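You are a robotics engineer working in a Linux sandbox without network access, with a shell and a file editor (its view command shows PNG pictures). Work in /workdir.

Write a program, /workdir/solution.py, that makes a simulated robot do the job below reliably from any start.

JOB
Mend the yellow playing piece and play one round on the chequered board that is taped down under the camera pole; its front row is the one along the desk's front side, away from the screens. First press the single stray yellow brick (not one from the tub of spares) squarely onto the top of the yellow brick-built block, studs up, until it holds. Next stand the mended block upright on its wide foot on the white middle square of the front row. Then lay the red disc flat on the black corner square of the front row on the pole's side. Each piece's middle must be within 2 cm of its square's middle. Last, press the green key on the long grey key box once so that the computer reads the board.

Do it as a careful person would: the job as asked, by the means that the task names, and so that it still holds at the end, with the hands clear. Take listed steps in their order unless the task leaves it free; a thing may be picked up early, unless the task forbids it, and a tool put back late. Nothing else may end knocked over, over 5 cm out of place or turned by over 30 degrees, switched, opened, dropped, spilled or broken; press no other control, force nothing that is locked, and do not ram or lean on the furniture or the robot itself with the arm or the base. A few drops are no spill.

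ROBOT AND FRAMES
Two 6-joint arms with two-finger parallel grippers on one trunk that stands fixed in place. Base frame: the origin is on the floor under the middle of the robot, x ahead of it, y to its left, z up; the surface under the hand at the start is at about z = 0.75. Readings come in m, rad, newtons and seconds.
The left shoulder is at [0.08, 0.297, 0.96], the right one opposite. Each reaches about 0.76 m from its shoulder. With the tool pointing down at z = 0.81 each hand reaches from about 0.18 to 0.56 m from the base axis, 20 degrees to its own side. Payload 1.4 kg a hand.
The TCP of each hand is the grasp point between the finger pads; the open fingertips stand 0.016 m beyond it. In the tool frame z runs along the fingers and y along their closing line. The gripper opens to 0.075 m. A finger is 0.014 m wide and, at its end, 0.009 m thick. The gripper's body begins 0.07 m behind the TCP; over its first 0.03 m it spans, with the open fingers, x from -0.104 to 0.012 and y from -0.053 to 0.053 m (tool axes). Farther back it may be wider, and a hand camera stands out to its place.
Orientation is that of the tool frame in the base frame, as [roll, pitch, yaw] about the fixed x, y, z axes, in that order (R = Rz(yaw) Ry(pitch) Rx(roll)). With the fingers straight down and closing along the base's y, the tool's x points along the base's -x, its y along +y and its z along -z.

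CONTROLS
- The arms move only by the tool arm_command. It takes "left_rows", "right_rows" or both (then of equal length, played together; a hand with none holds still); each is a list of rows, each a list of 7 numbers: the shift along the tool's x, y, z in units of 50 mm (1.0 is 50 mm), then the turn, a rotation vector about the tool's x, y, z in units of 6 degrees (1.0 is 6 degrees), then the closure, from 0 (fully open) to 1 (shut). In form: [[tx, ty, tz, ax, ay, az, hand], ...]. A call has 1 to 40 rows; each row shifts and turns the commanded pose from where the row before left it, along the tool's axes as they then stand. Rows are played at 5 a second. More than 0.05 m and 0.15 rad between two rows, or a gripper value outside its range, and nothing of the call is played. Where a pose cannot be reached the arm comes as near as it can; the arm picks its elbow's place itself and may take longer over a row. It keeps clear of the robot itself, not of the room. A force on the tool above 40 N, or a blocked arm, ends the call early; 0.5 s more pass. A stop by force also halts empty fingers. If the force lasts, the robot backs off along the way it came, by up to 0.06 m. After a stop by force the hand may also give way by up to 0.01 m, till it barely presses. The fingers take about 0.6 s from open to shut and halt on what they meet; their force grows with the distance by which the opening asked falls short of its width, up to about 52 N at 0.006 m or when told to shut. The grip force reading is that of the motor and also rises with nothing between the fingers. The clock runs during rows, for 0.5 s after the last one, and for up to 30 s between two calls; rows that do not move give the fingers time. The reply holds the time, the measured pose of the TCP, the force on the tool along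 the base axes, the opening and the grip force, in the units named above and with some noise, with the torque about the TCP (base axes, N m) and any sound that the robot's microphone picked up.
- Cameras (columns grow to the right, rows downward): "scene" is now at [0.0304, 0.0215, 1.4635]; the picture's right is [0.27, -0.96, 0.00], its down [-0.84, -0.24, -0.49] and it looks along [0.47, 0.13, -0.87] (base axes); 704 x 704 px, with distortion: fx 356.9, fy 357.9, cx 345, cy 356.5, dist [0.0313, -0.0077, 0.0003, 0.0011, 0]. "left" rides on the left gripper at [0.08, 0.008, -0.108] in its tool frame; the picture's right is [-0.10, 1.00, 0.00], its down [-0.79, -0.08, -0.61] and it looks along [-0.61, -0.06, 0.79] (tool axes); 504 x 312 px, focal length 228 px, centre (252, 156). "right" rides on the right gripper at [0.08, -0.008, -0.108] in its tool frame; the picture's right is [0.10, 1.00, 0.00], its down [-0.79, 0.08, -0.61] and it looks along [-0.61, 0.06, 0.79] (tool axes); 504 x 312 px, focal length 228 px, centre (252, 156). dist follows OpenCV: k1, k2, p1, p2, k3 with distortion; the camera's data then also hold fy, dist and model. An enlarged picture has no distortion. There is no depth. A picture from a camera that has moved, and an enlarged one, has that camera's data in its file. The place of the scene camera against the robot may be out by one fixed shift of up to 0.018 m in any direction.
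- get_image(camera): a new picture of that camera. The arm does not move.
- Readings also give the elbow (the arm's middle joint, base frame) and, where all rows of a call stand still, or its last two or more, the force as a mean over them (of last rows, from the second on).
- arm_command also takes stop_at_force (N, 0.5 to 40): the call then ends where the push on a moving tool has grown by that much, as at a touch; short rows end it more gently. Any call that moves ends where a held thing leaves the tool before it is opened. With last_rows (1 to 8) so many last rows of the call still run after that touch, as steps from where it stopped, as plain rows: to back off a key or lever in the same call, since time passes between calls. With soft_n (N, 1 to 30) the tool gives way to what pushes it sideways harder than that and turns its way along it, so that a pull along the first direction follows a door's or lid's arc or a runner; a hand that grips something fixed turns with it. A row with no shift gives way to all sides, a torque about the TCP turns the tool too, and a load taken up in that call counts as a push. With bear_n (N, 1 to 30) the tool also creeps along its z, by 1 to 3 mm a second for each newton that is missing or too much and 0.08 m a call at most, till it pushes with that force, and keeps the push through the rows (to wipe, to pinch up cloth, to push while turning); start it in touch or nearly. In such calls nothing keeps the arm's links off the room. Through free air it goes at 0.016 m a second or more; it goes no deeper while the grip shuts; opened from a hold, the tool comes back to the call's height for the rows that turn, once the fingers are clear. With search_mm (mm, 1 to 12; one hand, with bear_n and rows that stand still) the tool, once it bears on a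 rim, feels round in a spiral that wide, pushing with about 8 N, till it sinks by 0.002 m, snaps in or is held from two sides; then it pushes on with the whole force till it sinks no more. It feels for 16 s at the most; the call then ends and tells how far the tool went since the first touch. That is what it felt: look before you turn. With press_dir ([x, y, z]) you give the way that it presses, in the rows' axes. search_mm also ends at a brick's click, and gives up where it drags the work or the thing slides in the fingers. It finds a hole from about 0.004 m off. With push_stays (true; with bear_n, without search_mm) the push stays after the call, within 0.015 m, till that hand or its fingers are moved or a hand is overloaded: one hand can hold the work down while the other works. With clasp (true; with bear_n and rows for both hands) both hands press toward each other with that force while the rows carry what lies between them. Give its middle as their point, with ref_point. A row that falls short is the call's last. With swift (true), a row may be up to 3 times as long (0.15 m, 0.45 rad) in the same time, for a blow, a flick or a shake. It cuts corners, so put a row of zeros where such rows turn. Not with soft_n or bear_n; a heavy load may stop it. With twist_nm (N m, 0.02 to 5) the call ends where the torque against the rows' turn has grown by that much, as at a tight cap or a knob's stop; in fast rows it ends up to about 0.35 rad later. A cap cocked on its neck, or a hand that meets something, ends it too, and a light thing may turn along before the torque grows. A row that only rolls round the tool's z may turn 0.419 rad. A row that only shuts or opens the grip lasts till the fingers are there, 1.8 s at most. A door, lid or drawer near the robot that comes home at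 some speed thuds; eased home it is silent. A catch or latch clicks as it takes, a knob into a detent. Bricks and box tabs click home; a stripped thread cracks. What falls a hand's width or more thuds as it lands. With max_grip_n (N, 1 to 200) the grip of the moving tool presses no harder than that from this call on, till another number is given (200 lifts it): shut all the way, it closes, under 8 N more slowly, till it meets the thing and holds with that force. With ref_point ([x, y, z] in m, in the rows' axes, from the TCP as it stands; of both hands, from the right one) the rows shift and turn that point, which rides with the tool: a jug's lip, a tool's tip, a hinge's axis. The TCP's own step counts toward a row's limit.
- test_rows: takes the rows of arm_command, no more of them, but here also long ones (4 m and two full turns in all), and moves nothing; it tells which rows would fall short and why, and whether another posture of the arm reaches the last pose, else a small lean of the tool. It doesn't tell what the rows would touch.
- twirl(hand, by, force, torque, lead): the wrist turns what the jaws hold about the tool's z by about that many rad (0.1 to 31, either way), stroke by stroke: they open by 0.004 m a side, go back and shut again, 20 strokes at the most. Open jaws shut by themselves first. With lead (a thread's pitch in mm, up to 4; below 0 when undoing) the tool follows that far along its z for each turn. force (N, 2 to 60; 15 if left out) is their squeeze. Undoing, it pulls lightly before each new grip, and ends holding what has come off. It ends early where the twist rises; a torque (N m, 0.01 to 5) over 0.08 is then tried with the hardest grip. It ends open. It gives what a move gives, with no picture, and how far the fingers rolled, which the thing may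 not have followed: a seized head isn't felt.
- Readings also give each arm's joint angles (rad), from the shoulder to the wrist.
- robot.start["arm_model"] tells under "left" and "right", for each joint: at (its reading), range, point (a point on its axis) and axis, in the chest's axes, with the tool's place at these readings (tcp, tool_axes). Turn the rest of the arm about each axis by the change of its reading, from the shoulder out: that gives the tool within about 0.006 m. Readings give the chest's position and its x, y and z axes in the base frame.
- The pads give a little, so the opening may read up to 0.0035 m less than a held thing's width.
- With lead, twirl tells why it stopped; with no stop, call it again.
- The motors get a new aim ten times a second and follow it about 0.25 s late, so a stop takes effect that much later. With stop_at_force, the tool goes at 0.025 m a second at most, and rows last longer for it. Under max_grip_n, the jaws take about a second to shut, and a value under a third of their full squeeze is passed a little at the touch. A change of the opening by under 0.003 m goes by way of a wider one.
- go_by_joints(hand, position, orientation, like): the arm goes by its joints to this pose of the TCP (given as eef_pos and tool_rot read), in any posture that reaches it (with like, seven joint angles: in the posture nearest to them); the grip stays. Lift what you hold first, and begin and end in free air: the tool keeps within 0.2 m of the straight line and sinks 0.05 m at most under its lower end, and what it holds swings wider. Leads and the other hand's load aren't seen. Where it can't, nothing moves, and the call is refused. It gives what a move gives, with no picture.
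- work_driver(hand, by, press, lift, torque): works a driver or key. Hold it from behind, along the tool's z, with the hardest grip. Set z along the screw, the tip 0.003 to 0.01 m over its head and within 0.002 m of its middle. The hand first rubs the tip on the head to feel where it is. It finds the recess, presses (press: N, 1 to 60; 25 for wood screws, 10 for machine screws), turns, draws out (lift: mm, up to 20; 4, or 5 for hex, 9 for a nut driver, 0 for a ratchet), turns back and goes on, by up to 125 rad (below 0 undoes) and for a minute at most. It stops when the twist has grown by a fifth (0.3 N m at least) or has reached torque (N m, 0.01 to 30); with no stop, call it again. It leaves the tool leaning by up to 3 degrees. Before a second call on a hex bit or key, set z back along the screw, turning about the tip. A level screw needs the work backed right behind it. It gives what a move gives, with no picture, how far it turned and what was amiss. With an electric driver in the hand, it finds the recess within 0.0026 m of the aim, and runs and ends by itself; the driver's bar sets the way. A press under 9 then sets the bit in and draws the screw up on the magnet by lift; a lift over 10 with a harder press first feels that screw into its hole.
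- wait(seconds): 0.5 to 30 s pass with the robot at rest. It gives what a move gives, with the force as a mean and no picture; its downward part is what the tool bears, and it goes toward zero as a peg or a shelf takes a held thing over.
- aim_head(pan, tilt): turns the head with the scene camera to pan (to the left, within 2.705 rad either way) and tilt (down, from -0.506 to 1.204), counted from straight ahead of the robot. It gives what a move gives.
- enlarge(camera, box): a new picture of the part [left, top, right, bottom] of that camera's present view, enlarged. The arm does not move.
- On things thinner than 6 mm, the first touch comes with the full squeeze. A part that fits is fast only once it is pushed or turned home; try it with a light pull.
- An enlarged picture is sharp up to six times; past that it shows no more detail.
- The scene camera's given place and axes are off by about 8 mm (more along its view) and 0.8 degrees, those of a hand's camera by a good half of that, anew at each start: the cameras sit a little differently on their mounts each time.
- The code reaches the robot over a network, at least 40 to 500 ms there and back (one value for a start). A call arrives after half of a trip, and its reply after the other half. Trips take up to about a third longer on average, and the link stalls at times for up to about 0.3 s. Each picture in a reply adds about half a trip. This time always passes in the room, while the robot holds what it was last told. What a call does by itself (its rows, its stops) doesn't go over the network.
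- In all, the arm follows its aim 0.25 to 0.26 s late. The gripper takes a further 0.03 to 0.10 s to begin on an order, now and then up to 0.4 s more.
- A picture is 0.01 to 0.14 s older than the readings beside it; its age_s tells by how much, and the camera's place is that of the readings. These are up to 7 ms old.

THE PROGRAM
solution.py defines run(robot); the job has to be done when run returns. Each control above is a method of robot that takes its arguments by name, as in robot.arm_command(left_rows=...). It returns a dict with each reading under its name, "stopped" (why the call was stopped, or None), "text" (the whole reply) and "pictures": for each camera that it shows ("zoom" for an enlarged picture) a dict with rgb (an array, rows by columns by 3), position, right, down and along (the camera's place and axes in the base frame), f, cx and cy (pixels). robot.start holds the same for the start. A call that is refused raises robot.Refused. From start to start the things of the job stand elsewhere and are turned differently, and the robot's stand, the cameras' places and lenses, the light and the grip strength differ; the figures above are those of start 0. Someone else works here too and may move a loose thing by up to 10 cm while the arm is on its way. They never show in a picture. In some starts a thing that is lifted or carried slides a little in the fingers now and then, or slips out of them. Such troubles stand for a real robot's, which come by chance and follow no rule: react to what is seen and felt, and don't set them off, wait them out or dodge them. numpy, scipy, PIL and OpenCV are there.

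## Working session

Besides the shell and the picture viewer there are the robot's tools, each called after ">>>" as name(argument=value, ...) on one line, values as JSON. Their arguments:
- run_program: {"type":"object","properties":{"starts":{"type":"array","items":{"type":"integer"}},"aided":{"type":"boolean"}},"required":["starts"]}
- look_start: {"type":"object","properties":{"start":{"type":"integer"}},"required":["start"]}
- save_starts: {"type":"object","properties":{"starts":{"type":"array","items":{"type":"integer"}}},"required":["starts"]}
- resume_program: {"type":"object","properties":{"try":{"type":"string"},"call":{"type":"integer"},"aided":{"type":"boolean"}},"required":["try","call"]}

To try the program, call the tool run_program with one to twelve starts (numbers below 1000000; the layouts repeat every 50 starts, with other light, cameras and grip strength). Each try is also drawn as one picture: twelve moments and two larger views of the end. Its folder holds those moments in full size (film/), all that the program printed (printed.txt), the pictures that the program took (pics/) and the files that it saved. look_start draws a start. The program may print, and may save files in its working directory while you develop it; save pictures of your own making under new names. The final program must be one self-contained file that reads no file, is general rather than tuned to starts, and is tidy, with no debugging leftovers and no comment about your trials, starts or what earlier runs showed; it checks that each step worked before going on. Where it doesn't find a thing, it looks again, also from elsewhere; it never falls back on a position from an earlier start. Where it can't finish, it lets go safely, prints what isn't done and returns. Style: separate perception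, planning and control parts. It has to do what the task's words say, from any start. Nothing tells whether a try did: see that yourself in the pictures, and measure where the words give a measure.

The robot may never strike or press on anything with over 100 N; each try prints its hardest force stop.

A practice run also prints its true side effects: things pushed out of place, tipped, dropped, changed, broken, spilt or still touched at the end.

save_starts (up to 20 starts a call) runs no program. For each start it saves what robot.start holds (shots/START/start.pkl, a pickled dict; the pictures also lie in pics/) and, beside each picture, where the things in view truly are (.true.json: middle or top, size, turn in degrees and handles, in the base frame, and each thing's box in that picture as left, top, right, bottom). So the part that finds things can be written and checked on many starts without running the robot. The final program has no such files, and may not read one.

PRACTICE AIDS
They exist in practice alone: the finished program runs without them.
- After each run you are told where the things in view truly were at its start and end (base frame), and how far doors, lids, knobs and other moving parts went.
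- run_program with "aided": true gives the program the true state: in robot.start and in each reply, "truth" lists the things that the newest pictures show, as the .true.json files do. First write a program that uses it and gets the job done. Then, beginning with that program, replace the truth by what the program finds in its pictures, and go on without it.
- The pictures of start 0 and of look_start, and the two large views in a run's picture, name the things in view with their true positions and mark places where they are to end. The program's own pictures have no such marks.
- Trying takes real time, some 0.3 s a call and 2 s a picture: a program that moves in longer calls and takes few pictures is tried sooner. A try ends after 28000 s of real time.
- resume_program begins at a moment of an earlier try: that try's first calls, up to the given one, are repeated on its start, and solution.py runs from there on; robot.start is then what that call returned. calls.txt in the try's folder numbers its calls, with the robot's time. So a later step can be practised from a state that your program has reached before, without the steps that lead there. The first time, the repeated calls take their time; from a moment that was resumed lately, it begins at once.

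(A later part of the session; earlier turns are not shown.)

```bash
cd /workdir; ls; ls runs | tail -20; wc -l src/*.py; cat runs/057_start169/trace.txt | cut -c1-200 | tail -80
```

```text
dev
old
pics
runs
shots
solution.py
src
start0
056_start154
056_start155
056_start156
056_start157
056_start158
056_start159
056_start160
056_start162
057_start164
057_start165
057_start166
057_start168
057_start169
057_start170
057_start171
057_start172
057_start175
057_start176
057_start177
057_start178
  100 src/a_geom.py
  181 src/b_shapes.py
  356 src/c_fit.py
  269 src/d_find.py
   89 src/e_chain.py
  284 src/f_plan.py
  244 src/g_arm.py
  409 src/h_job.py
 1932 total
  m242 r rise<release t377 [324.4 111.1 832.5] F-2.3 op57.1   
  m243 r travel<park t384 [ 262.8 -378.5  968.4] F0.8 op57.1   
 p73 find_pieces BRICK NONE ['0.52', '0.53', '0.44', '0.43']
 p73 find_pieces BLOCK NONE ['0.41', '0.42', '0.33', '0.37']
 p73 find_pieces e129 o0.90 up1.0 MENDED 0.60 [531.8  74.5 742.5  -0.   -0.   60.3]
 p74 find_pieces DISC NONE []
 p75 find_pieces e69 o0.95 up1.0 DISC 0.90 [321.4 112.9 759.2   0.   -0.    0. ]
explain_fits mended block [524.5  73.3 753.    0.    0.   60.3]; disc [325.  114.5 750.   -0.    0.    0. ]
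plan_transfer disc left m1.03 w49 hold [ 0.  28.6 90. ] goal [526.    7.3 753.    0.    0.   30.4]
  m250 l travel<sight t401 [326.8 120.7 826.4] F0.6 op63.4   
  m251 l travel<sight t402 [326.8 120.7 826.4] F1.7 op63.4   
 p77 sight_piece e76 o0.95 up1.0 DISC 0.87 [331.3 104.3 754.9  -0.7  -0.9   0. ]
  m254 l straddle<grip t404 [328.8 112.9 827.6] F0.3 op63.4   
  m255 l descend<run_in t406 [331.5 109.6 786.2] F1.8 op63.4   
  m256 l descend<run_in t408 [331.2 109.8 783.5] F2.1 op63.4   
 p78 track_piece e65 o0.94 up1.0 DISC 0.83 [330.6 104.7 753.7  -0.8  -1.3   0. ]
  m258 l sink<straddle t410 [331.8 108.7 768.7] F3.8 op63.3   
 p79 track_piece e65 o0.94 up1.0 DISC 0.83 [330.1 103.4 752.7  -1.2  -1.4   0. ]
  m260 l sink<straddle t412 [331.8 108.7 768.7] F4.5 op63.3   
  m261 l set_opening<grip t414 [332.6 108.7 768.7] F3.2 op48.2   
  m262 l rise<pick_up t416 [328.1 111.8 800.3] F-3.5 op48.1   
 p80 gauge_hold edges DISC 0.72 [328.2 107.2 784.6  -0.1   0.5  -0. ]
gauge_hold [ -3.8   0.2 -15.9  -0.   28.4  90. ]
  m264 l travel<carry_over t422 [527.8   5.1 806.9] F1.6 op48.1   
 p81 gauge_hold edges DISC 0.80 [530.5   0.8 791.2   0.4   0.4  30.2]
gauge_hold [ -3.4   0.3 -16.1   0.   29.1  90. ]
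 p82 place board BOARD 0.90 [592.4  55.8 758.6  -0.2  -0.8  -2.6]
  m267 l descend<run_in t426 [529.6  -0.4 805.7] F1.4 op48.1   
  m268 l descend<run_in t428 [528.7  -0.5 798.5] F1.5 op48.1   
 p83 place board BOARD 0.90 [592.1  54.8 758.6  -0.3  -0.8  -2.7]
  m270 l descend<run_in t431 [527.6  -2.7 799. ] F1.6 op48.1   
 p84 gauge_hold edges DISC 0.81 [530.4  -7.1 783.5  -0.1  -0.8  27.7]
gauge_hold [ -3.5   0.3 -15.9   0.   29.2  90. ]
  m272 l descend<run_in t434 [526.7  -2.7 778.3] F1.6 op48.1   
  m273 l sink<touch_down t435 [526.6  -2.7 778.2] F1.8 op48.1   
  m274 l sink<touch_down t436 [526.2  -2.6 777. ] F1.6 op48.1   
  m275 l sink<touch_down t437 [526.3  -2.5 776.6] F1.8 op48.1   
  m276 l sink<touch_down t438 [526.3  -2.5 776.5] F1.7 op48.1   
  m277 l sink<touch_down t440 [525.5  -2.3 774. ] F1.3 op48.1   
  m278 l sink<touch_down t441 [525.7  -2.4 773.8] F2.0 op48.1   
  m279 l sink<touch_down t442 [525.7  -2.6 773.7] F2.8 op48.1   
  m280 l sink<touch_down t443 [525.7  -2.5 773.6] F3.3 op48.1   
  m281 l sink<touch_down t444 [525.7  -2.6 773.8] F1.2 op48.1   
  m282 l set_opening<let_go t445 [525.6  -2.9 773.9] F1.4 op57.3   
  m283 l rise<release t448 [521.6  -0.1 821.2] F-2.8 op57.2   
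  m284 l rise<recover t450 [521.3   1.1 875.6] F-2.3 op57.2   
  m285 l travel<park t455 [262.8 379.7 967.9] F1.0 op57.2   
 p86 find_pieces BRICK NONE ['0.53', '0.53', '0.43', '0.59']
 p86 find_pieces BLOCK NONE ['0.42', '0.42', '0.38', '0.53']
 p86 find_pieces e127 o0.89 up1.0 MENDED 0.60 [535.7  68.4 742.3  -0.   -0.   60.4]
 p87 find_pieces DISC NONE []
 p88 find_pieces e56 o0.89 up1.0 DISC 0.86 [518.8  -0.1 767.2  -0.   -0.    0. ]
explain_fits mended block [528.3  67.2 753.   -0.   -0.   60.4]; disc [528.4   0.1 753.   -0.    0.    0. ]
 p90 find_green_key edges KEYS 0.49 [ 715.2 -415.6  819.9    0.8    3.6   82.3]
 p91 find_green_key edges KEYS 0.83 [ 554.  -242.   775.3   -1.     1.   -90.4]
  m297 r travel<press_key t470 [ 552.8 -242.8  861.1] F-1.3 op0.9   
 p93 sight_keys edges KEYS 0.82 [ 553.7 -239.4  785.7    1.9   -2.8  -88.8]
  m300 r descend<run_in t473 [ 551.2 -243.2  844.4] F1.4 op0.9   
  m301 r descend<run_in t476 [ 550.7 -241.8  841. ] F1.4 op0.9   
  m302 r descend<run_in t478 [ 550.1 -240.6  837.5] F1.6 op0.9   
 p95 sight_keys edges KEYS 0.81 [ 551.5 -240.1  786.2    1.8    0.9  -88.7]
  m305 r descend<run_in t481 [ 550.6 -241.   817.7] F1.6 op0.9   
 p97 sight_keys edges KEYS 0.81 [ 550.8 -241.6  785.1    1.3    1.5  -89.2]
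  m308 r sink<tap t483 [ 551.  -240.4  806.8] F1.6 op0.9   
  m309 r sink<tap t484 [ 551.4 -240.6  805.5] F2.1 op0.9   
  m310 r sink<tap t486 [ 551.5 -240.9  804.5] F2.5 op0.9   
  m311 r sink<tap t487 [ 551.6 -240.9  804.3] F3.0 op0.9   
  m312 r sink<tap t488 [ 551.5 -240.7  803.4] F3.6 op0.9  click 
  m313 r press<press_key t489 [ 551.4 -241.   802.1] F5.7 op0.0   
  m314 r press<press_key t490 [ 551.8 -241.4  803. ] F3.2 op0.0   
  m315 r rise<press_key t494 [ 549.7 -241.8  879.8] F-2.5 op0.0   
  m316 r travel<park t498 [ 264.6 -379.2  969.2] F1.6 op0.0   
 p99 find_pieces BRICK NONE ['0.53', '0.54', '0.44', '0.59']
 p99 find_pieces BLOCK NONE ['0.42', '0.42', '0.33', '0.53']
 p99 find_pieces e127 o0.89 up1.0 MENDED 0.60 [535.8  68.4 742.1   0.   -0.   60.4]
 p100 find_pieces DISC NONE []
 p101 find_pieces e59 o0.88 up1.0 DISC 0.86 [518.4  -0.2 767.8   0.   -0.   -0. ]
explain_fits mended block [528.3  67.2 753.    0.    0.   60.4]; disc [528.4   0.  753.   -0.    0.   -0. ]
PRINT All steps are done.
cpu 74
```

```bash
cd /workdir; grep -n -B22 -A25 "cannot go" runs/057_start169/trace.txt | cut -c1-200
```

```text
202-  m179 l sink<touch_down t276 [524.4  63.7 788.4] F1.4 op31.2   
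203-  m180 l sink<touch_down t277 [523.7  64.  787.7] F1.2 op31.2   
204-  m181 l sink<touch_down t278 [523.8  63.9 786.6] F2.1 op31.2   
205-  m182 l sink<touch_down t279 [523.9  63.8 786.6] F1.6 op31.2   
206-  m183 l sink<touch_down t280 [524.1  63.6 786.6] F2.3 op31.2   
207-  m184 l sink<touch_down t281 [524.3  63.6 786.6] F2.4 op31.2   
208-  m185 l sink<touch_down t282 [524.5  63.5 786.5] F2.7 op31.2   
209-  m186 l sink<touch_down t284 [524.7  63.6 786.4] F3.1 op31.2   
210-  m187 l sink<touch_down t285 [524.8  63.5 786.7] F1.4 op31.2   
211-  m188 l set_opening<let_go t287 [525.2  63.2 786.6] F1.1 op40.4   
212-  m189 l rise<release t289 [523.   64.7 842.5] F-2.1 op40.4   
213-  m190 l travel<park t294 [263.7 381.3 971.5] F1.4 op40.4   
214- p58 find_pieces BRICK NONE ['0.53', '0.53', '0.43', '0.59']
215- p58 find_pieces BLOCK NONE ['0.42', '0.41', '0.35', '0.52']
216- p58 find_pieces e129 o0.89 up1.0 MENDED 0.60 [535.5  63.2 742.3  -0.   -0.   60.4]
217- p59 find_pieces DISC NONE []
218- p60 find_pieces e69 o0.93 up1.0 DISC 0.90 [ 210.5 -141.1  758.6    0.    -0.    -0. ]
219-explain_fits mended block [528.   62.  753.    0.    0.   60.4]; disc [ 212.5 -142.6  750.    -0.     0.    -0. ]
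220-plan_transfer disc left m0.27 w49 hold [ -0.   40.5 159.2] goal [ 529.5   -1.   753.     0.     0.  -164.6]
221-plan_transfer disc left m0.61 w49 hold [ -0.  -28.6 -33.7] goal [327.7 108.5 750.   -0.    0.   -0. ]
222-plan_transfer disc left m1.03 w49 hold [-0.  28.6 90. ] goal [529.5  -4.  753.    0.    0.   30.4]
223-  m197 l travel<sight t309 [ 272.1 -187.9  832.4] F1.4 op63.4   (row 30: the arm can't take that pose from this posture; short by 0.033 m and 0.035 rad)
224:PRINT Setback: the left arm cannot go there
225-  m198 l travel<park t316 [264.1 379.5 969.3] F1.6 op63.4   
226- p62 find_pieces BRICK NONE ['0.52', '0.53', '0.44', '0.43']
227- p62 find_pieces BLOCK NONE ['0.41', '0.42', '0.33', '0.39']
228- p62 find_pieces e129 o0.90 up1.0 MENDED 0.60 [535.4  63.2 742.4   0.   -0.   60.3]
229- p63 find_pieces DISC NONE []
230- p64 find_pieces e69 o0.94 up1.0 DISC 0.90 [ 210.5 -141.1  758.5    0.    -0.     0. ]
231-explain_fits mended block [528.   62.  753.    0.   -0.   60.3]; disc [ 212.5 -142.6  750.    -0.     0.     0. ]
232-plan_transfer disc left m0.27 w49 hold [  0.   40.5 159.2] goal [ 529.5   -1.   753.     0.     0.  -164.6]
233-plan_transfer disc right m0.61 w49 hold [ -0.  -28.6  17.2] goal [327.7 108.5 750.   -0.    0.  -30. ]
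234-plan_transfer disc left m1.03 w49 hold [-0.  28.6 63.4] goal [529.5  -4.  753.    0.    0.    0.4]
235-  m205 r travel<sight t328 [241.5 -59.6 826.7] F1.2 op62.9   
236- p66 sight_piece e71 o0.95 up1.0 DISC 0.89 [ 206.6 -123.8  751.5    3.7   -1.7   -0.2]
237-  m208 r straddle<grip t330 [ 240.5 -138.8  825.4] F-1.9 op62.9   
238-  m209 r descend<run_in t332 [ 212.5 -125.6  784.6] F1.0 op62.9   
239-  m210 r descend<run_in t334 [ 210.6 -126.7  778.6] F1.6 op62.9   
240- p67 track_piece e50 o0.96 up1.0 DISC 0.90 [ 205.8 -130.1  753.6    3.7   -1.7   -0.2]
241-  m212 r descend<run_in t337 [ 210.6 -133.2  780.5] F2.1 op62.9   
242- p68 track_piece e50 o0.96 up1.0 DISC 0.90 [ 206.4 -130.5  753.8    3.7   -1.7   -0.2]
243-  m214 r sink<straddle t338 [ 209.9 -133.   770.1] F2.2 op62.9   
244- p69 track_piece e50 o0.96 up1.0 DISC 0.90 [ 205.6 -130.8  753.5    3.7   -1.7   -0.2]
245-  m216 r sink<straddle t340 [ 209.9 -133.3  768.4] F2.8 op62.9   
246-  m217 r set_opening<grip t342 [ 209.7 -133.5  768.5] F1.8 op48.2   
247-  m218 r rise<pick_up t344 [ 228.6 -141.3  805.3] F-2.4 op48.2   
248- p70 gauge_hold edges DISC 0.88 [ 223.4 -138.8  790.6    4.9    1.8   -0.1]
249- p70 gauge_hold edges DISC 0.88 [ 223.4 -138.8  790.2    3.3   -0.6   -0.3]
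```

```bash
cd /workdir; cat src/g_arm.py src/h_job.py
```

```text
# ======================================================================================
# Control
# ======================================================================================

FULL_OPENING = 75 * MM
ROW_SHIFT, ROW_TURN = 50 * MM, 6 * DEG
DEAD_BANDS = np.array([0.012, 0.02, 0.02, 0.016, 0.014, 0.016])      # rad that a command turns before its joint does
TOUCH_FORCE = 1.1                              # N; just more than the joints' friction varies


class Setback(Exception):
    """A step went wrong; after a fresh look it can be tried again."""


def required(value, complaint):
    if value is None:
        raise Setback(complaint)
    return value


class Link:
    """The robot together with its latest readings."""

    def __init__(self, robot):
        self.robot = robot
        self.readings = robot.start

    def act(self, control, **arguments):
        try:
            self.readings = getattr(self.robot, control)(**arguments)
        except self.robot.Refused as refusal:
            raise Setback(f"{control} was refused: {refusal}") from refusal
        return self.readings

    def heard(self, sound):
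        return sound in self.readings.get("heard", "")

    def picture(self, camera, box=None):
        if box is None:
            return self.robot.get_image(camera=camera)["pictures"][camera]
        return self.robot.enlarge(camera=camera, box=[float(edge) for edge in box])["pictures"]["zoom"]


class Camera:
    """A camera whose `pose` and `hidden` solids the subclass supplies."""

    def __init__(self, link, name):
        self.link, self.name = link, name
        self.lens = link.robot.start["pictures"][name]

    def look(self, point=None, span=None, hidden=()):
        """The whole view or, if asked, an enlarged one of so much around a point."""
        box = None
        if point is not None:
            whole = View(self.lens, self.pose)
            half = np.clip(span * whole.scale_at(point) / whole.size[1], 1 / 6, 1) * whole.size / 2
            middle = np.clip(whole.project(point) + 0.5, half, whole.size - half)
            box = np.clip([middle - half, middle + half], 0, whole.size).ravel()
        return View(self.link.picture(self.name, box), self.pose, [*self.hidden, *hidden])


class HeadCamera(Camera):
    """The scene camera on the robot's head."""

    hidden, tilt_error = (), 0.0

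    def __init__(self, link):
        super().__init__(link, "scene")
        self.offset, self.correction = np.eye(4), np.eye(4)        # of the head's place, of the camera's mount

    @property
    def pose(self):
        return self.offset @ View.stated_pose(self.lens) @ self.correction

    def aim(self, pan, tilt):
        self.link.act("aim_head", pan=pan, tilt=tilt)
        self.lens = self.link.picture(self.name)

    def calibrate(self, board):
        """Corrects the camera's pose so that a board it has seen lies level and at its known height."""
        seen_from = self.pose
        fix = turned_about(np.eye(4), np.cross(board[:3, 2], Z), seen_from[:3, 3])
        fix = shift(seen_from[:3, 2] * (BOARD_LEVEL - (fix @ board)[2, 3]) / seen_from[2, 2]) @ fix
        self.correction = self.correction @ inverse(seen_from) @ fix @ seen_from
        return fix @ board


class HandCamera(Camera):
    """The camera on a gripper, its mount calibrated against the fingers."""

    tilt_error = 4 * DEG

    def __init__(self, arm):
        super().__init__(arm.link, arm.side)
        self.arm = arm
        self.mount = calibrate_mount(self.lens, arm.pose, arm.opening)

    @property
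    def pose(self):
        return self.arm.pose @ self.mount

    @property
    def hidden(self):
        return gripper_solids(self.arm.pose, self.arm.opening)


class Arm:
    """One arm with its gripper and hand camera."""

    def __init__(self, link, side):
        self.link, self.side = link, side
        self.chain = Chain(link.robot.start, side)
        self.command, self.closure = self.pose, 0.0
        self.camera = HandCamera(self)
        self.run_lag, self.free_force = None, 0.0

    def _reading(self, name):
        return np.array(self.link.readings[f"{self.side}_{name}"], float)

    @property
    def pose(self):
        return frame(Rotation.from_euler("xyz", self._reading("tool_rot")).as_matrix(), self._reading("eef_pos"))

    @property
    def opening(self):
        return float(self._reading("opening"))

    @property
    def jacobian(self):
        return self.chain.forward(self._reading("joint angles")[MOVING_JOINTS])[1]

    @property
    def lag(self):
        """The step from the tool to its command."""
        return difference(self.command, self.pose)

    @property
    def force(self):
        """The upward force on the tool, with the joints' friction in it."""
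        averaged = f"{self.side}_mean force" in self.link.readings
        return self._reading("mean force" if averaged else "wrist_force")[2]

    @property
    def push(self):
        """The force with which the tool has come to press down since the last run-in."""
        return self.force - self.free_force

    def follow(self, poses, opening=None, **options):
        """Plays one row to each pose."""
        if opening is not None:
            self.closure = float(np.clip(1 - opening / FULL_OPENING, 0, 1))
        for first in range(0, len(poses), 40):
            way = [self.command, *poses[first:first + 40]]
            steps = [inverse(a) @ b for a, b in zip(way, way[1:])]
            rows = [np.r_[step[:3, 3] / ROW_SHIFT, rotvec(step[:3, :3]) / ROW_TURN, self.closure].tolist()
                    for step in steps]
            reply = self.link.act("arm_command", **{f"{self.side}_rows": rows}, **options)
            self.command = way[-1]
            if reply["stopped"] or "out of reach" in reply["text"]:
                self.command, self.run_lag = self.pose, None
                raise Setback(reply["stopped"] or f"the {self.side} arm cannot go there")

    def move(self, *goals, step=25 * MM, **options):
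        """Goes in straight lines from goal to goal and comes to rest."""
        poses = [self.command]
        for goal in goals:
            poses += straight_way(poses[-1], goal, step)
        self.follow(poses[1:] + poses[-1:] * 2, **options)

    def travel(self, goal, obstacles, load=np.zeros((0, 3)), **options):
        """Goes to a goal, keeping the gripper and the corners of its load clear of the obstacles."""
        points, self.run_lag = np.r_[gripper_points(self.opening), load], None
        self.move(*plan_route(self.chain, self.command, goal, points, obstacles), step=35 * MM, **options)

    def rise(self, height, step=10 * MM):
        """Goes up from where the tool is, past the joints' friction and clear of their limits."""
        way = straight_way(self.command, raised(self.pose, height + 5 * MM), step)
        self.follow([self.chain.within_limits(pose) for pose in way + way[-1:] * 2])

    def sink(self, depth, step=5 * MM):
        self.move(shift(-Z * depth) @ self.command, step=step)

    def set_opening(self, opening, **options):
        self.follow([self.command] * 2, opening=opening, **options)

    def let_go(self):
        """Opens the fingers a little if they are shut on something."""
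        if self.closure == 1 and self.opening > 2 * MM:
            self.set_opening(self.opening + FINGER_PLAY + 2 * MM)

    def descend(self, aim):
        """Ends on a command from above, every joint arriving from the same side as in a move straight down."""
        rates = np.linalg.solve(self.jacobian, np.r_[-Z, 0, 0, 0])
        sides = np.where(abs(rates) > 0.3, np.sign(rates), 1)
        retreat = -self.jacobian @ (rates * 6 * MM + sides * DEAD_BANDS)
        retreat[2] = max(retreat[2], 10 * MM)
        self.move(*(displaced(aim, retreat * share) for share in (1, 1, 0.6, 0.3, 0.1, 0)))

    def run_in(self, goal, tolerance=2 * MM, tries=2):
        """Comes to rest on a goal. In a descent the joints' friction leaves a steady lag, which is made up for."""
        if self.run_lag is None:
            self.descend(shift(Z * 4 * MM) @ goal)
            self.run_lag = self.lag
        for _ in range(tries):
            self.descend(displaced(goal, self.run_lag))
            self.run_lag = self.run_lag + 0.55 * (self.lag - self.run_lag)
            miss = difference(goal, self.pose)
            if np.hypot(*miss[:2]) < tolerance and abs(miss[2]) < 2 * MM and np.linalg.norm(miss[3:]) < 1 * DEG:
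                break
        self.free_force = self.force

    def touch_down(self, limit):
        """After a run-in, sinks by small steps until the tool bears lightly on something, and eases off again.
        The load is judged both from the force reading and from the stretch of the joints' springs."""
        free_lag, stiffness = self.lag[2], 1 / (self.jacobian[2] ** 2 / JOINT_STIFFNESS).sum()
        for _ in np.arange(0, limit, MM):
            self.sink(MM)
            stretch = free_lag - self.lag[2]
            if (self.push + stiffness * stretch) / 2 > TOUCH_FORCE:
                return self.sink(-stretch)
        raise Setback("the hand met nothing on its way down")

    def press(self, force):
        """Pushes straight down until a force is reached or a snap is heard, and eases off again.
        The joints' springs are stretched no other way."""
        touching = self.command
        for gain in (1, 0.7, 0.7, 0.7, 0.7):
            if self.push > force - 1.5:
                break
            torques = self.jacobian.T @ np.r_[-Z * (force - self.push) * gain, 0, 0, 0]
            self.move(displaced(self.command, self.jacobian @ (torques / JOINT_STIFFNESS)), step=10 * MM)
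            if self.link.heard("snap"):
                break
        self.move(touching, step=10 * MM)

    def tap(self, gap):
        """After a run-in, sinks by the gap and then by small steps until a key clicks. Returns whether one did."""
        for depth in [gap] + [2 * MM] * 8:
            self.sink(depth, step=3 * MM)
            if self.link.heard("click"):
                return True
        return False


LOOK_HEIGHT, CARRY_HEIGHT = 60 * MM, 35 * MM
FIRM_GRIP, GENTLE_GRIP = 200, 20                               # N
BRICK_FORCES = (14, 16, 17, 17)                                # N; bricks come apart under much more
KEY_FORCE = 5                                                  # N


class Carrier:
    """Picks up one piece with one arm, carries it and sets it down."""

    def __init__(self, arm, piece, grasp):
        self.arm, self.piece, self.grasp = arm, piece, grasp
        self.looks = piece                     # the shape that the camera looks for until the piece is held
        self.refuge = None                     # while the piece is held: where to set it down after a setback

    @property
    def pose(self):
        """The pose of the piece in the fingers."""
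        return self.arm.pose @ self.grasp.hold

    @property
    def holding(self):
        return self.refuge is not None and self.arm.opening > self.grasp.width - 5 * MM

    def tool_for(self, pose):
        return pose @ inverse(self.grasp.hold)

    def tool_over(self, pose):
        """The tool's pose from which the hand camera has the piece in good view."""
        return raised(self.tool_for(pose), LOOK_HEIGHT - TIP_HEIGHTS[self.piece] * is_upright(pose))

    def sight(self, pose, obstacles):
        """Brings the open fingers over the piece and returns its pose as the hand camera sees it."""
        arm, piece, tool = self.arm, self.piece, self.tool_over(pose)
        opening = self.grasp.width + 2 * FINGER_PLAY
        if piece is DISC and not shows_tilt(piece, pose, (tool @ arm.camera.mount)[:3, 3]):
            beside = np.array([tool @ shift(Y * 90 * MM * side) for side in (-1, 1)])
            tool = beside[comfort(arm.chain, beside, opening, obstacles).argmax()]
        arm.travel(tool, obstacles, opening=opening)
        return required(sight_piece(arm.camera, self.looks, pose), f"the {piece.name} is not where it was")

    def track(self, pose):
        return required(track_piece(self.arm.camera, self.looks, [pose]), f"the {self.piece.name} is not where it was")

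    def straddle(self, pose):
        """Lowers the open fingers on either side of the piece, watching it. Returns its pose."""
        arm, piece = self.arm, self.piece
        up = piece.settled(pose, np.zeros(3))[2, :3]
        depth = ((piece.corners - apply(inverse(self.grasp.hold), Z * FINGERTIP)) @ up).max()
        arm.move(self.tool_over(pose))
        for _ in range(3):
            arm.run_in(self.tool_for(pose @ shift(up * (depth + 7 * MM))), 1.5 * MM)
            pose = self.track(pose)
            offset = (inverse(pose) @ self.pose)[:3, 3]
            miss = np.linalg.norm(np.cross(offset, up))
            if miss < 2.5 * MM:
                break
        if miss > FINGER_PLAY - 2 * MM:
            raise Setback(f"the fingers do not come over the {piece.name}")
        arm.sink(offset @ up)
        pose = self.track(pose)
        arm.sink(max((inverse(pose) @ self.pose)[:3, 3] @ up, 0))
        return pose

    def grip(self, pose, force):
        """Shuts the fingers on the piece that was sighted and returns its pose."""
        pose = self.straddle(pose)
        self.arm.set_opening(0, max_grip_n=force)
        if abs(self.arm.opening - self.grasp.width) > 5 * MM:
            raise Setback(f"the fingers missed the {self.piece.name}")
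        return pose

    def pick_up(self, pose, refuge=None):
        pose = self.grip(pose, FIRM_GRIP if self.piece is BRICK else GENTLE_GRIP)
        self.refuge = pose if refuge is None else refuge
        self.arm.rise(CARRY_HEIGHT)
        self.check_hold()

    def check_hold(self):
        """Measures anew how the piece sits in the fingers, where it may have slid."""
        if not self.holding:
            raise Setback(f"the {self.piece.name} slipped out of the fingers")
        hold = gauge_hold(self.arm.camera, self.arm.pose, self.piece, self.grasp)
        self.grasp = self.grasp._replace(hold=required(hold, f"the {self.piece.name} is askew in the fingers"))

    def carry_over(self, goal, obstacles, height=CARRY_HEIGHT):
        self.arm.travel(shift(Z * height) @ self.tool_for(goal), obstacles, apply(self.grasp.hold, self.piece.corners))
        self.check_hold()

    def set_down(self, goal, doubt=0.0):
        """Sets the piece down at a goal whose height may be off by `doubt`."""
        self.arm.run_in(self.tool_for(shift(Z * (6 * MM + doubt)) @ goal))
        self.arm.touch_down(26 * MM + 2 * doubt)
        self.release()

    def release(self):
        self.refuge = None
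        self.arm.let_go()
        self.arm.rise(LOOK_HEIGHT)

    def give_up(self, obstacles):
        """Sets a piece that is still held down on its refuge. The brick may have the block hanging from it."""
        self.arm.rise(20 * MM)
        if self.holding:
            self.arm.travel(raised(self.tool_for(self.refuge), 55 * MM), obstacles,
                            apply(self.grasp.hold, self.piece.corners))
            self.set_down(self.refuge, BLOCK.height + 5 * MM)
        else:
            self.release()


class Mender:
    """Sets the held brick on the block's studs and presses it home."""

    HOVER, TOLERANCE = 4.5 * MM, 0.8 * MM
    SIGHT_BIAS = 1.6 * MM                      # by which a block that the brick half hides is seen too high

    def __init__(self, carrier, block, seat):
        self.carrier, self.arm, self.block, self.seat = carrier, carrier.arm, block, seat
        self.correction = np.zeros(6)

    @property
    def gap(self):
        """The height of the brick over its seat."""
        return (inverse(self.block @ self.seat) @ self.carrier.pose)[2, 3]

    def aim(self, height):
        """Where the brick should be at a height over its seat."""
        return self.block @ self.seat @ displaced(shift(Z * height), self.correction)

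    def over_seat(self, height):
        return self.carrier.tool_for(self.aim(height))

    def track_block(self, *other_guesses):
        """Finds the block anew."""
        seen = track_piece(self.arm.camera, BLOCK, [self.block, *other_guesses], BRICK.placed(self.carrier.pose))
        sight = apply(required(seen, "the block is not where it was"), Z * BLOCK.height) - self.arm.camera.pose[:3, 3]
        self.block = shift(sight * self.SIGHT_BIAS / max(-sight[2], 0.4 * np.linalg.norm(sight))) @ seen

    def approach(self, obstacles):
        """Carries the brick to just beyond the block, where it hides less of it, and then over it."""
        beyond = -unit(self.over_seat(0)[:3, 0] * [1, 1, 0]) * 10 * MM
        self.carrier.carry_over(shift(beyond) @ self.block @ self.seat, obstacles, 25 * MM)
        seen = sight_piece(self.arm.camera, BLOCK, self.block, BRICK.placed(self.carrier.pose))
        self.block = required(seen, "the block is not where it was")
        self.arm.run_in(self.over_seat(12 * MM))
        self.carrier.check_hold()
        self.track_block()

    def seat_brick(self):
        """Lowers the brick onto the block, again and again, until it lands squarely on the studs."""
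        for slack in np.linspace(1, 1.7, 12):
            self.arm.run_in(self.over_seat(self.HOVER), 0.7 * MM, 3)
            self.track_block()
            if level_distance(self.aim(self.gap)[:3, 3], self.carrier.pose[:3, 3]) > slack * 1.2 * MM:
                continue
            self.arm.sink(self.gap + 2 * MM, step=2 * MM)
            seen = gauge_seat(self.arm.camera, self.carrier.pose, self.block, self.seat)
            self.block, offset = required(seen, "the block is not in sight")
            limits = np.array([3 * MM, 3 * MM, 0, 0, 0, 2 * DEG])
            self.correction -= 0.4 * np.clip(offset, -limits, limits)
            if np.hypot(*offset[:2]) < slack * self.TOLERANCE and abs(offset[5]) < slack * 1.5 * DEG:
                return
            self.arm.rise(8 * MM, step=5 * MM)
            self.carrier.check_hold()
            self.track_block()
        raise Setback("the brick does not sit on the studs")

    def holds(self):
        """Lifts the brick a little and looks whether the block comes along. If so, sets the two down as they stood."""
        self.carrier.check_hold()
        standing = self.carrier.pose
        self.arm.rise(13 * MM, step=5 * MM)
        self.carrier.check_hold()
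        self.track_block(self.carrier.pose @ inverse(self.seat))
        if self.gap > 3.5 * MM:
            return False
        self.carrier.set_down(standing)
        return True

    def press_home(self):
        """Seats the brick and presses it, harder each time, until it holds."""
        for force in BRICK_FORCES:
            self.seat_brick()
            self.arm.press(force)
            if self.holds():
                return
        raise Setback("the brick does not hold")


VIEWPOINTS = [(0.0, 1.0, 0.38), (0.5, 0.95, 0.38), (-0.5, 0.95, 0.38), (0.0, 1.2, 0.25)]   # pan, tilt, hands' y
STRIP_VIEWPOINTS = [("left", 0.2), ("left", 0.04), ("right", -0.2), ("right", -0.04)]      # arm, hand's y
HEAD_ERROR = 45 * MM                           # a piece that is farther from where the head saw it has been moved
MOST_STEPS = 24


class Job:
    """Looks at the desk, does the first step that is still open, and looks again."""

    def __init__(self, robot):
        self.link = Link(robot)
        self.head = HeadCamera(self.link)
        self.arms = {side: Arm(self.link, side) for side in ("left", "right")}
        self.layout = Layout({side: arm.chain for side, arm in self.arms.items()})
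        self.carrier = None
        self.brick_holds = self.key_pressed = False
        self.stack_is_askew = False            # a hand has not found the brick on the block as neatly as the head had
        self.laid = set()                      # the pieces that were set down on the board, not dropped there

    def park(self, aside=VIEWPOINTS[0][2], leaving=None):
        """Takes the hands up and out of the head camera's way."""
        for arm in self.arms.values():
            y = np.sign(arm.chain.turret[1]) * aside
            goal = tool_pose([0.26, y, 0.97], np.arctan2(y - arm.chain.turret[1], 0.2))
            if arm.side != leaving and np.linalg.norm(difference(goal, arm.command)) > 0.01:
                arm.travel(goal, self.layout.obstacles())

    def head_views(self, viewpoints=VIEWPOINTS):
        for pan, tilt, aside in viewpoints:
            self.park(aside)
            self.head.aim(pan, tilt)
            yield self.head

    def strip_views(self):
        """Has the hand cameras look along the robot's foot."""
        for side, y in STRIP_VIEWPOINTS:
            self.park(leaving=side)
            self.arms[side].travel(tool_pose([0.26, y, 0.88], -np.sign(y) * np.pi / 2), self.layout.obstacles(),
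                                   opening=FULL_OPENING)
            yield self.arms[side].camera

    def search(self, find, complaint):
        """What `find` gives from the first of the head's viewpoints at which it gives anything."""
        finds = (find(camera) for camera in self.head_views())
        return required(next((found for found in finds if found is not None), None), complaint)

    def survey(self):
        """Finds the board, its front row, the pole and the green key."""
        layout = self.layout
        board = self.head.calibrate(self.search(find_taped_board, "the taped board was not found"))
        layout.keys = self.search(find_green_key, "the green key was not found")
        layout.board = facing_front(board, layout.keys)
        layout.pole = self.search(lambda camera: find_pole(camera.look(), layout.board), "the pole was not found")

    def inspect(self):
        """Finds the loose pieces as they lie now, from as many viewpoints as it takes."""
        priors, fits = {(BRICK, BLOCK, DISC): 0}, []
        if self.layout.tried[BRICK] and not self.stack_is_askew:
            priors[MENDED, DISC] = 50 if self.brick_holds else -10
        self.stack_is_askew = False
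        for find, cameras, wanted in ((find_pieces, self.head_views(VIEWPOINTS[:1]), in_plain_sight),
                                      (find_pieces, self.strip_views(), in_blind_strip),
                                      (find_pieces, self.head_views(VIEWPOINTS[1:]), in_plain_sight),
                                      (find_heap, self.head_views(), in_plain_sight)):
            for camera in cameras:
                fits += find(camera, self.layout.board, wanted)
                pieces = explain_fits(fits, priors)
                if pieces is not None:
                    self.layout.pieces = pieces
                    self.brick_holds &= MENDED in pieces
                    return
        raise Setback("not all of the pieces were found")

    def align(self, expected, sighted):
        """Shifts all that the head has seen and will see toward where a hand found a piece. Returns the shift."""
        miss = difference(sighted, expected)[:3] * (X + Y)
        step = shift(0.6 * miss * (np.linalg.norm(miss) < HEAD_ERROR))
        self.head.offset = step @ self.head.offset
        self.layout.displace(step)
        return step

    def work_on(self, piece):
        """Takes a piece to its goal or, where that needs preparing, moves a piece aside."""
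        layout = self.layout
        transfer, final = layout.next_transfer(piece)
        required(transfer, f"the {piece.name} cannot be taken to its place")
        layout.tried[transfer.piece].append(transfer)
        self.laid.discard(transfer.piece)
        self.park(leaving=transfer.side)
        self.carrier = Carrier(self.arms[transfer.side], transfer.piece, transfer.grasp)
        if transfer.piece not in layout.pieces:
            return self.prove_stack(transfer)
        self.carrier.looks = layout.looks_of(transfer.piece)
        pose = self.carrier.sight(layout.pieces[transfer.piece], layout.obstacles())
        goal = self.align(layout.pieces[transfer.piece], pose) @ transfer.goal
        carry = self.move_aside if not final else self.mend if piece is BRICK else self.place
        carry(pose, goal)

    def move_aside(self, pose, goal):
        """Takes a piece to a free spot. There the hand will misjudge the desk's slant about as much as here."""
        carrier, piece = self.carrier, self.carrier.piece
        goal = turned_about(goal, piece.slant(pose) - piece.slant(self.layout.pieces[piece]), goal[:3, 3])
        carrier.pick_up(pose, goal)
        carrier.carry_over(goal, self.layout.obstacles(piece))
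        carrier.set_down(goal, 20 * MM)

    def mend(self, pose, goal):
        block = self.layout.pieces[BLOCK]
        self.carrier.pick_up(pose)
        mender = Mender(self.carrier, block, inverse(block) @ goal)
        mender.approach(self.layout.obstacles(BRICK))
        mender.press_home()
        self.brick_holds = True

    def prove_stack(self, transfer):
        """Takes hold of the brick where it is on the block, and presses it home unless it holds already."""
        grasp = transfer.grasp._replace(hold=transfer.grasp.hold @ inverse(BRICK_SEAT))
        stack = Carrier(self.carrier.arm, MENDED, grasp)
        try:
            block = stack.grip(stack.sight(self.layout.pieces[MENDED], self.layout.obstacles()), FIRM_GRIP)
        except Setback:
            self.stack_is_askew = True
            raise
        self.carrier.refuge = transfer.goal
        mender = Mender(self.carrier, block, BRICK_SEAT)
        if not mender.holds():
            mender.press_home()
        self.brick_holds = True

    def place(self, pose, goal):
        """Takes a piece to the board and sets it down on it as the hand camera sees it."""
        carrier, piece, board = self.carrier, self.carrier.piece, self.layout.board
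        on_board = inverse(board) @ goal
        others = [solid for other, place in self.layout.pieces.items() if other is not piece
                  for solid in other.placed(place)]
        carrier.pick_up(pose)
        carrier.carry_over(goal, self.layout.obstacles(piece))
        for spreads in ((15, 20, 25, 30, 30), (6, 15)):
            view = carrier.arm.camera.look(hidden=piece.placed(carrier.pose) + others)
            board = required(fit_board(view, board, np.array(spreads) * MM), "the hand camera does not see the board")
            carrier.arm.run_in(carrier.tool_for(shift(Z * 25 * MM) @ board @ on_board), tries=1)
        carrier.check_hold()
        carrier.set_down(board @ on_board)
        self.laid.add(piece)

    def press_key(self):
        layout = self.layout
        layout.keys = keys = self.search(find_green_key, "the green key was not found")
        merit, side, tool = plan_key_press(layout.chains, apply(keys, Z * KEY_HEIGHT), layout.obstacles(KEYS))
        if merit < 0:
            raise Setback("the green key is out of reach")
        arm, on_keys = self.arms[side], inverse(keys) @ tool
        arm.travel(shift(Z * LOOK_HEIGHT) @ tool, layout.obstacles(), opening=0, max_grip_n=GENTLE_GRIP)
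        for height in np.array([30, 10, 10, 10, 10]) * MM:
            keys = required(sight_keys(arm.camera, keys), "the green key is not where it was")
            offset = (inverse(keys) @ arm.pose - on_keys)[:3, 3]
            if np.hypot(*offset[:2]) < 3.5 * MM and offset[2] < 18 * MM:
                break
            arm.run_in(keys @ shift(Z * height) @ on_keys)
        else:
            raise Setback("the fingertips do not come over the green key")
        self.key_pressed = arm.tap(offset[2])
        if not self.key_pressed:
            raise Setback("the green key did not click")
        arm.press(KEY_FORCE)
        arm.rise(LOOK_HEIGHT + 20 * MM)

    def open_steps(self):
        """The steps that are not done, each with the call that does it."""
        placed = set(filter(self.layout.is_placed, self.laid))
        steps = [("press the brick onto the block", lambda: self.work_on(BRICK), self.brick_holds),
                 ("stand the block on its square", lambda: self.work_on(MENDED), MENDED in placed),
                 ("lay the disc on its square", lambda: self.work_on(DISC), DISC in placed),
                 ("press the green key", self.press_key, self.key_pressed)]
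        return [(name, call) for name, call, done in steps if not done]

    def recover(self):
        """Sets down anything held and lifts the hands off the desk."""
        if self.carrier is not None and self.carrier.refuge is not None:
            self.carrier.give_up(self.layout.obstacles(self.carrier.piece))
        for arm in self.arms.values():
            arm.let_go()
            if arm.pose[2, 3] < DESK_LEVEL + 0.08:
                arm.rise(LOOK_HEIGHT)

    def advance(self):
        """Does the first step that is still open. Returns whether there is more to do."""
        self.recover()
        if self.layout.pole is None:
            self.survey()
        self.inspect()
        steps = self.open_steps()
        if not steps or self.key_pressed:
            return False
        steps[0][1]()
        return True

    def withdraw(self):
        self.recover()
        self.park()


def persist(action, rounds):
    """Repeats an action, through setbacks, until it has no more to do or the rounds are used up."""
    for _ in range(rounds):
        try:
            if not action():
                return
        except Setback as setback:
            print(f"Setback: {setback}")


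def run(robot):
    job = Job(robot)
    persist(job.advance, MOST_STEPS)
    persist(job.withdraw, 3)
    left = [name for name, _ in job.open_steps()]
    print("Not done: " + "; ".join(left) if left else "All steps are done.")
```

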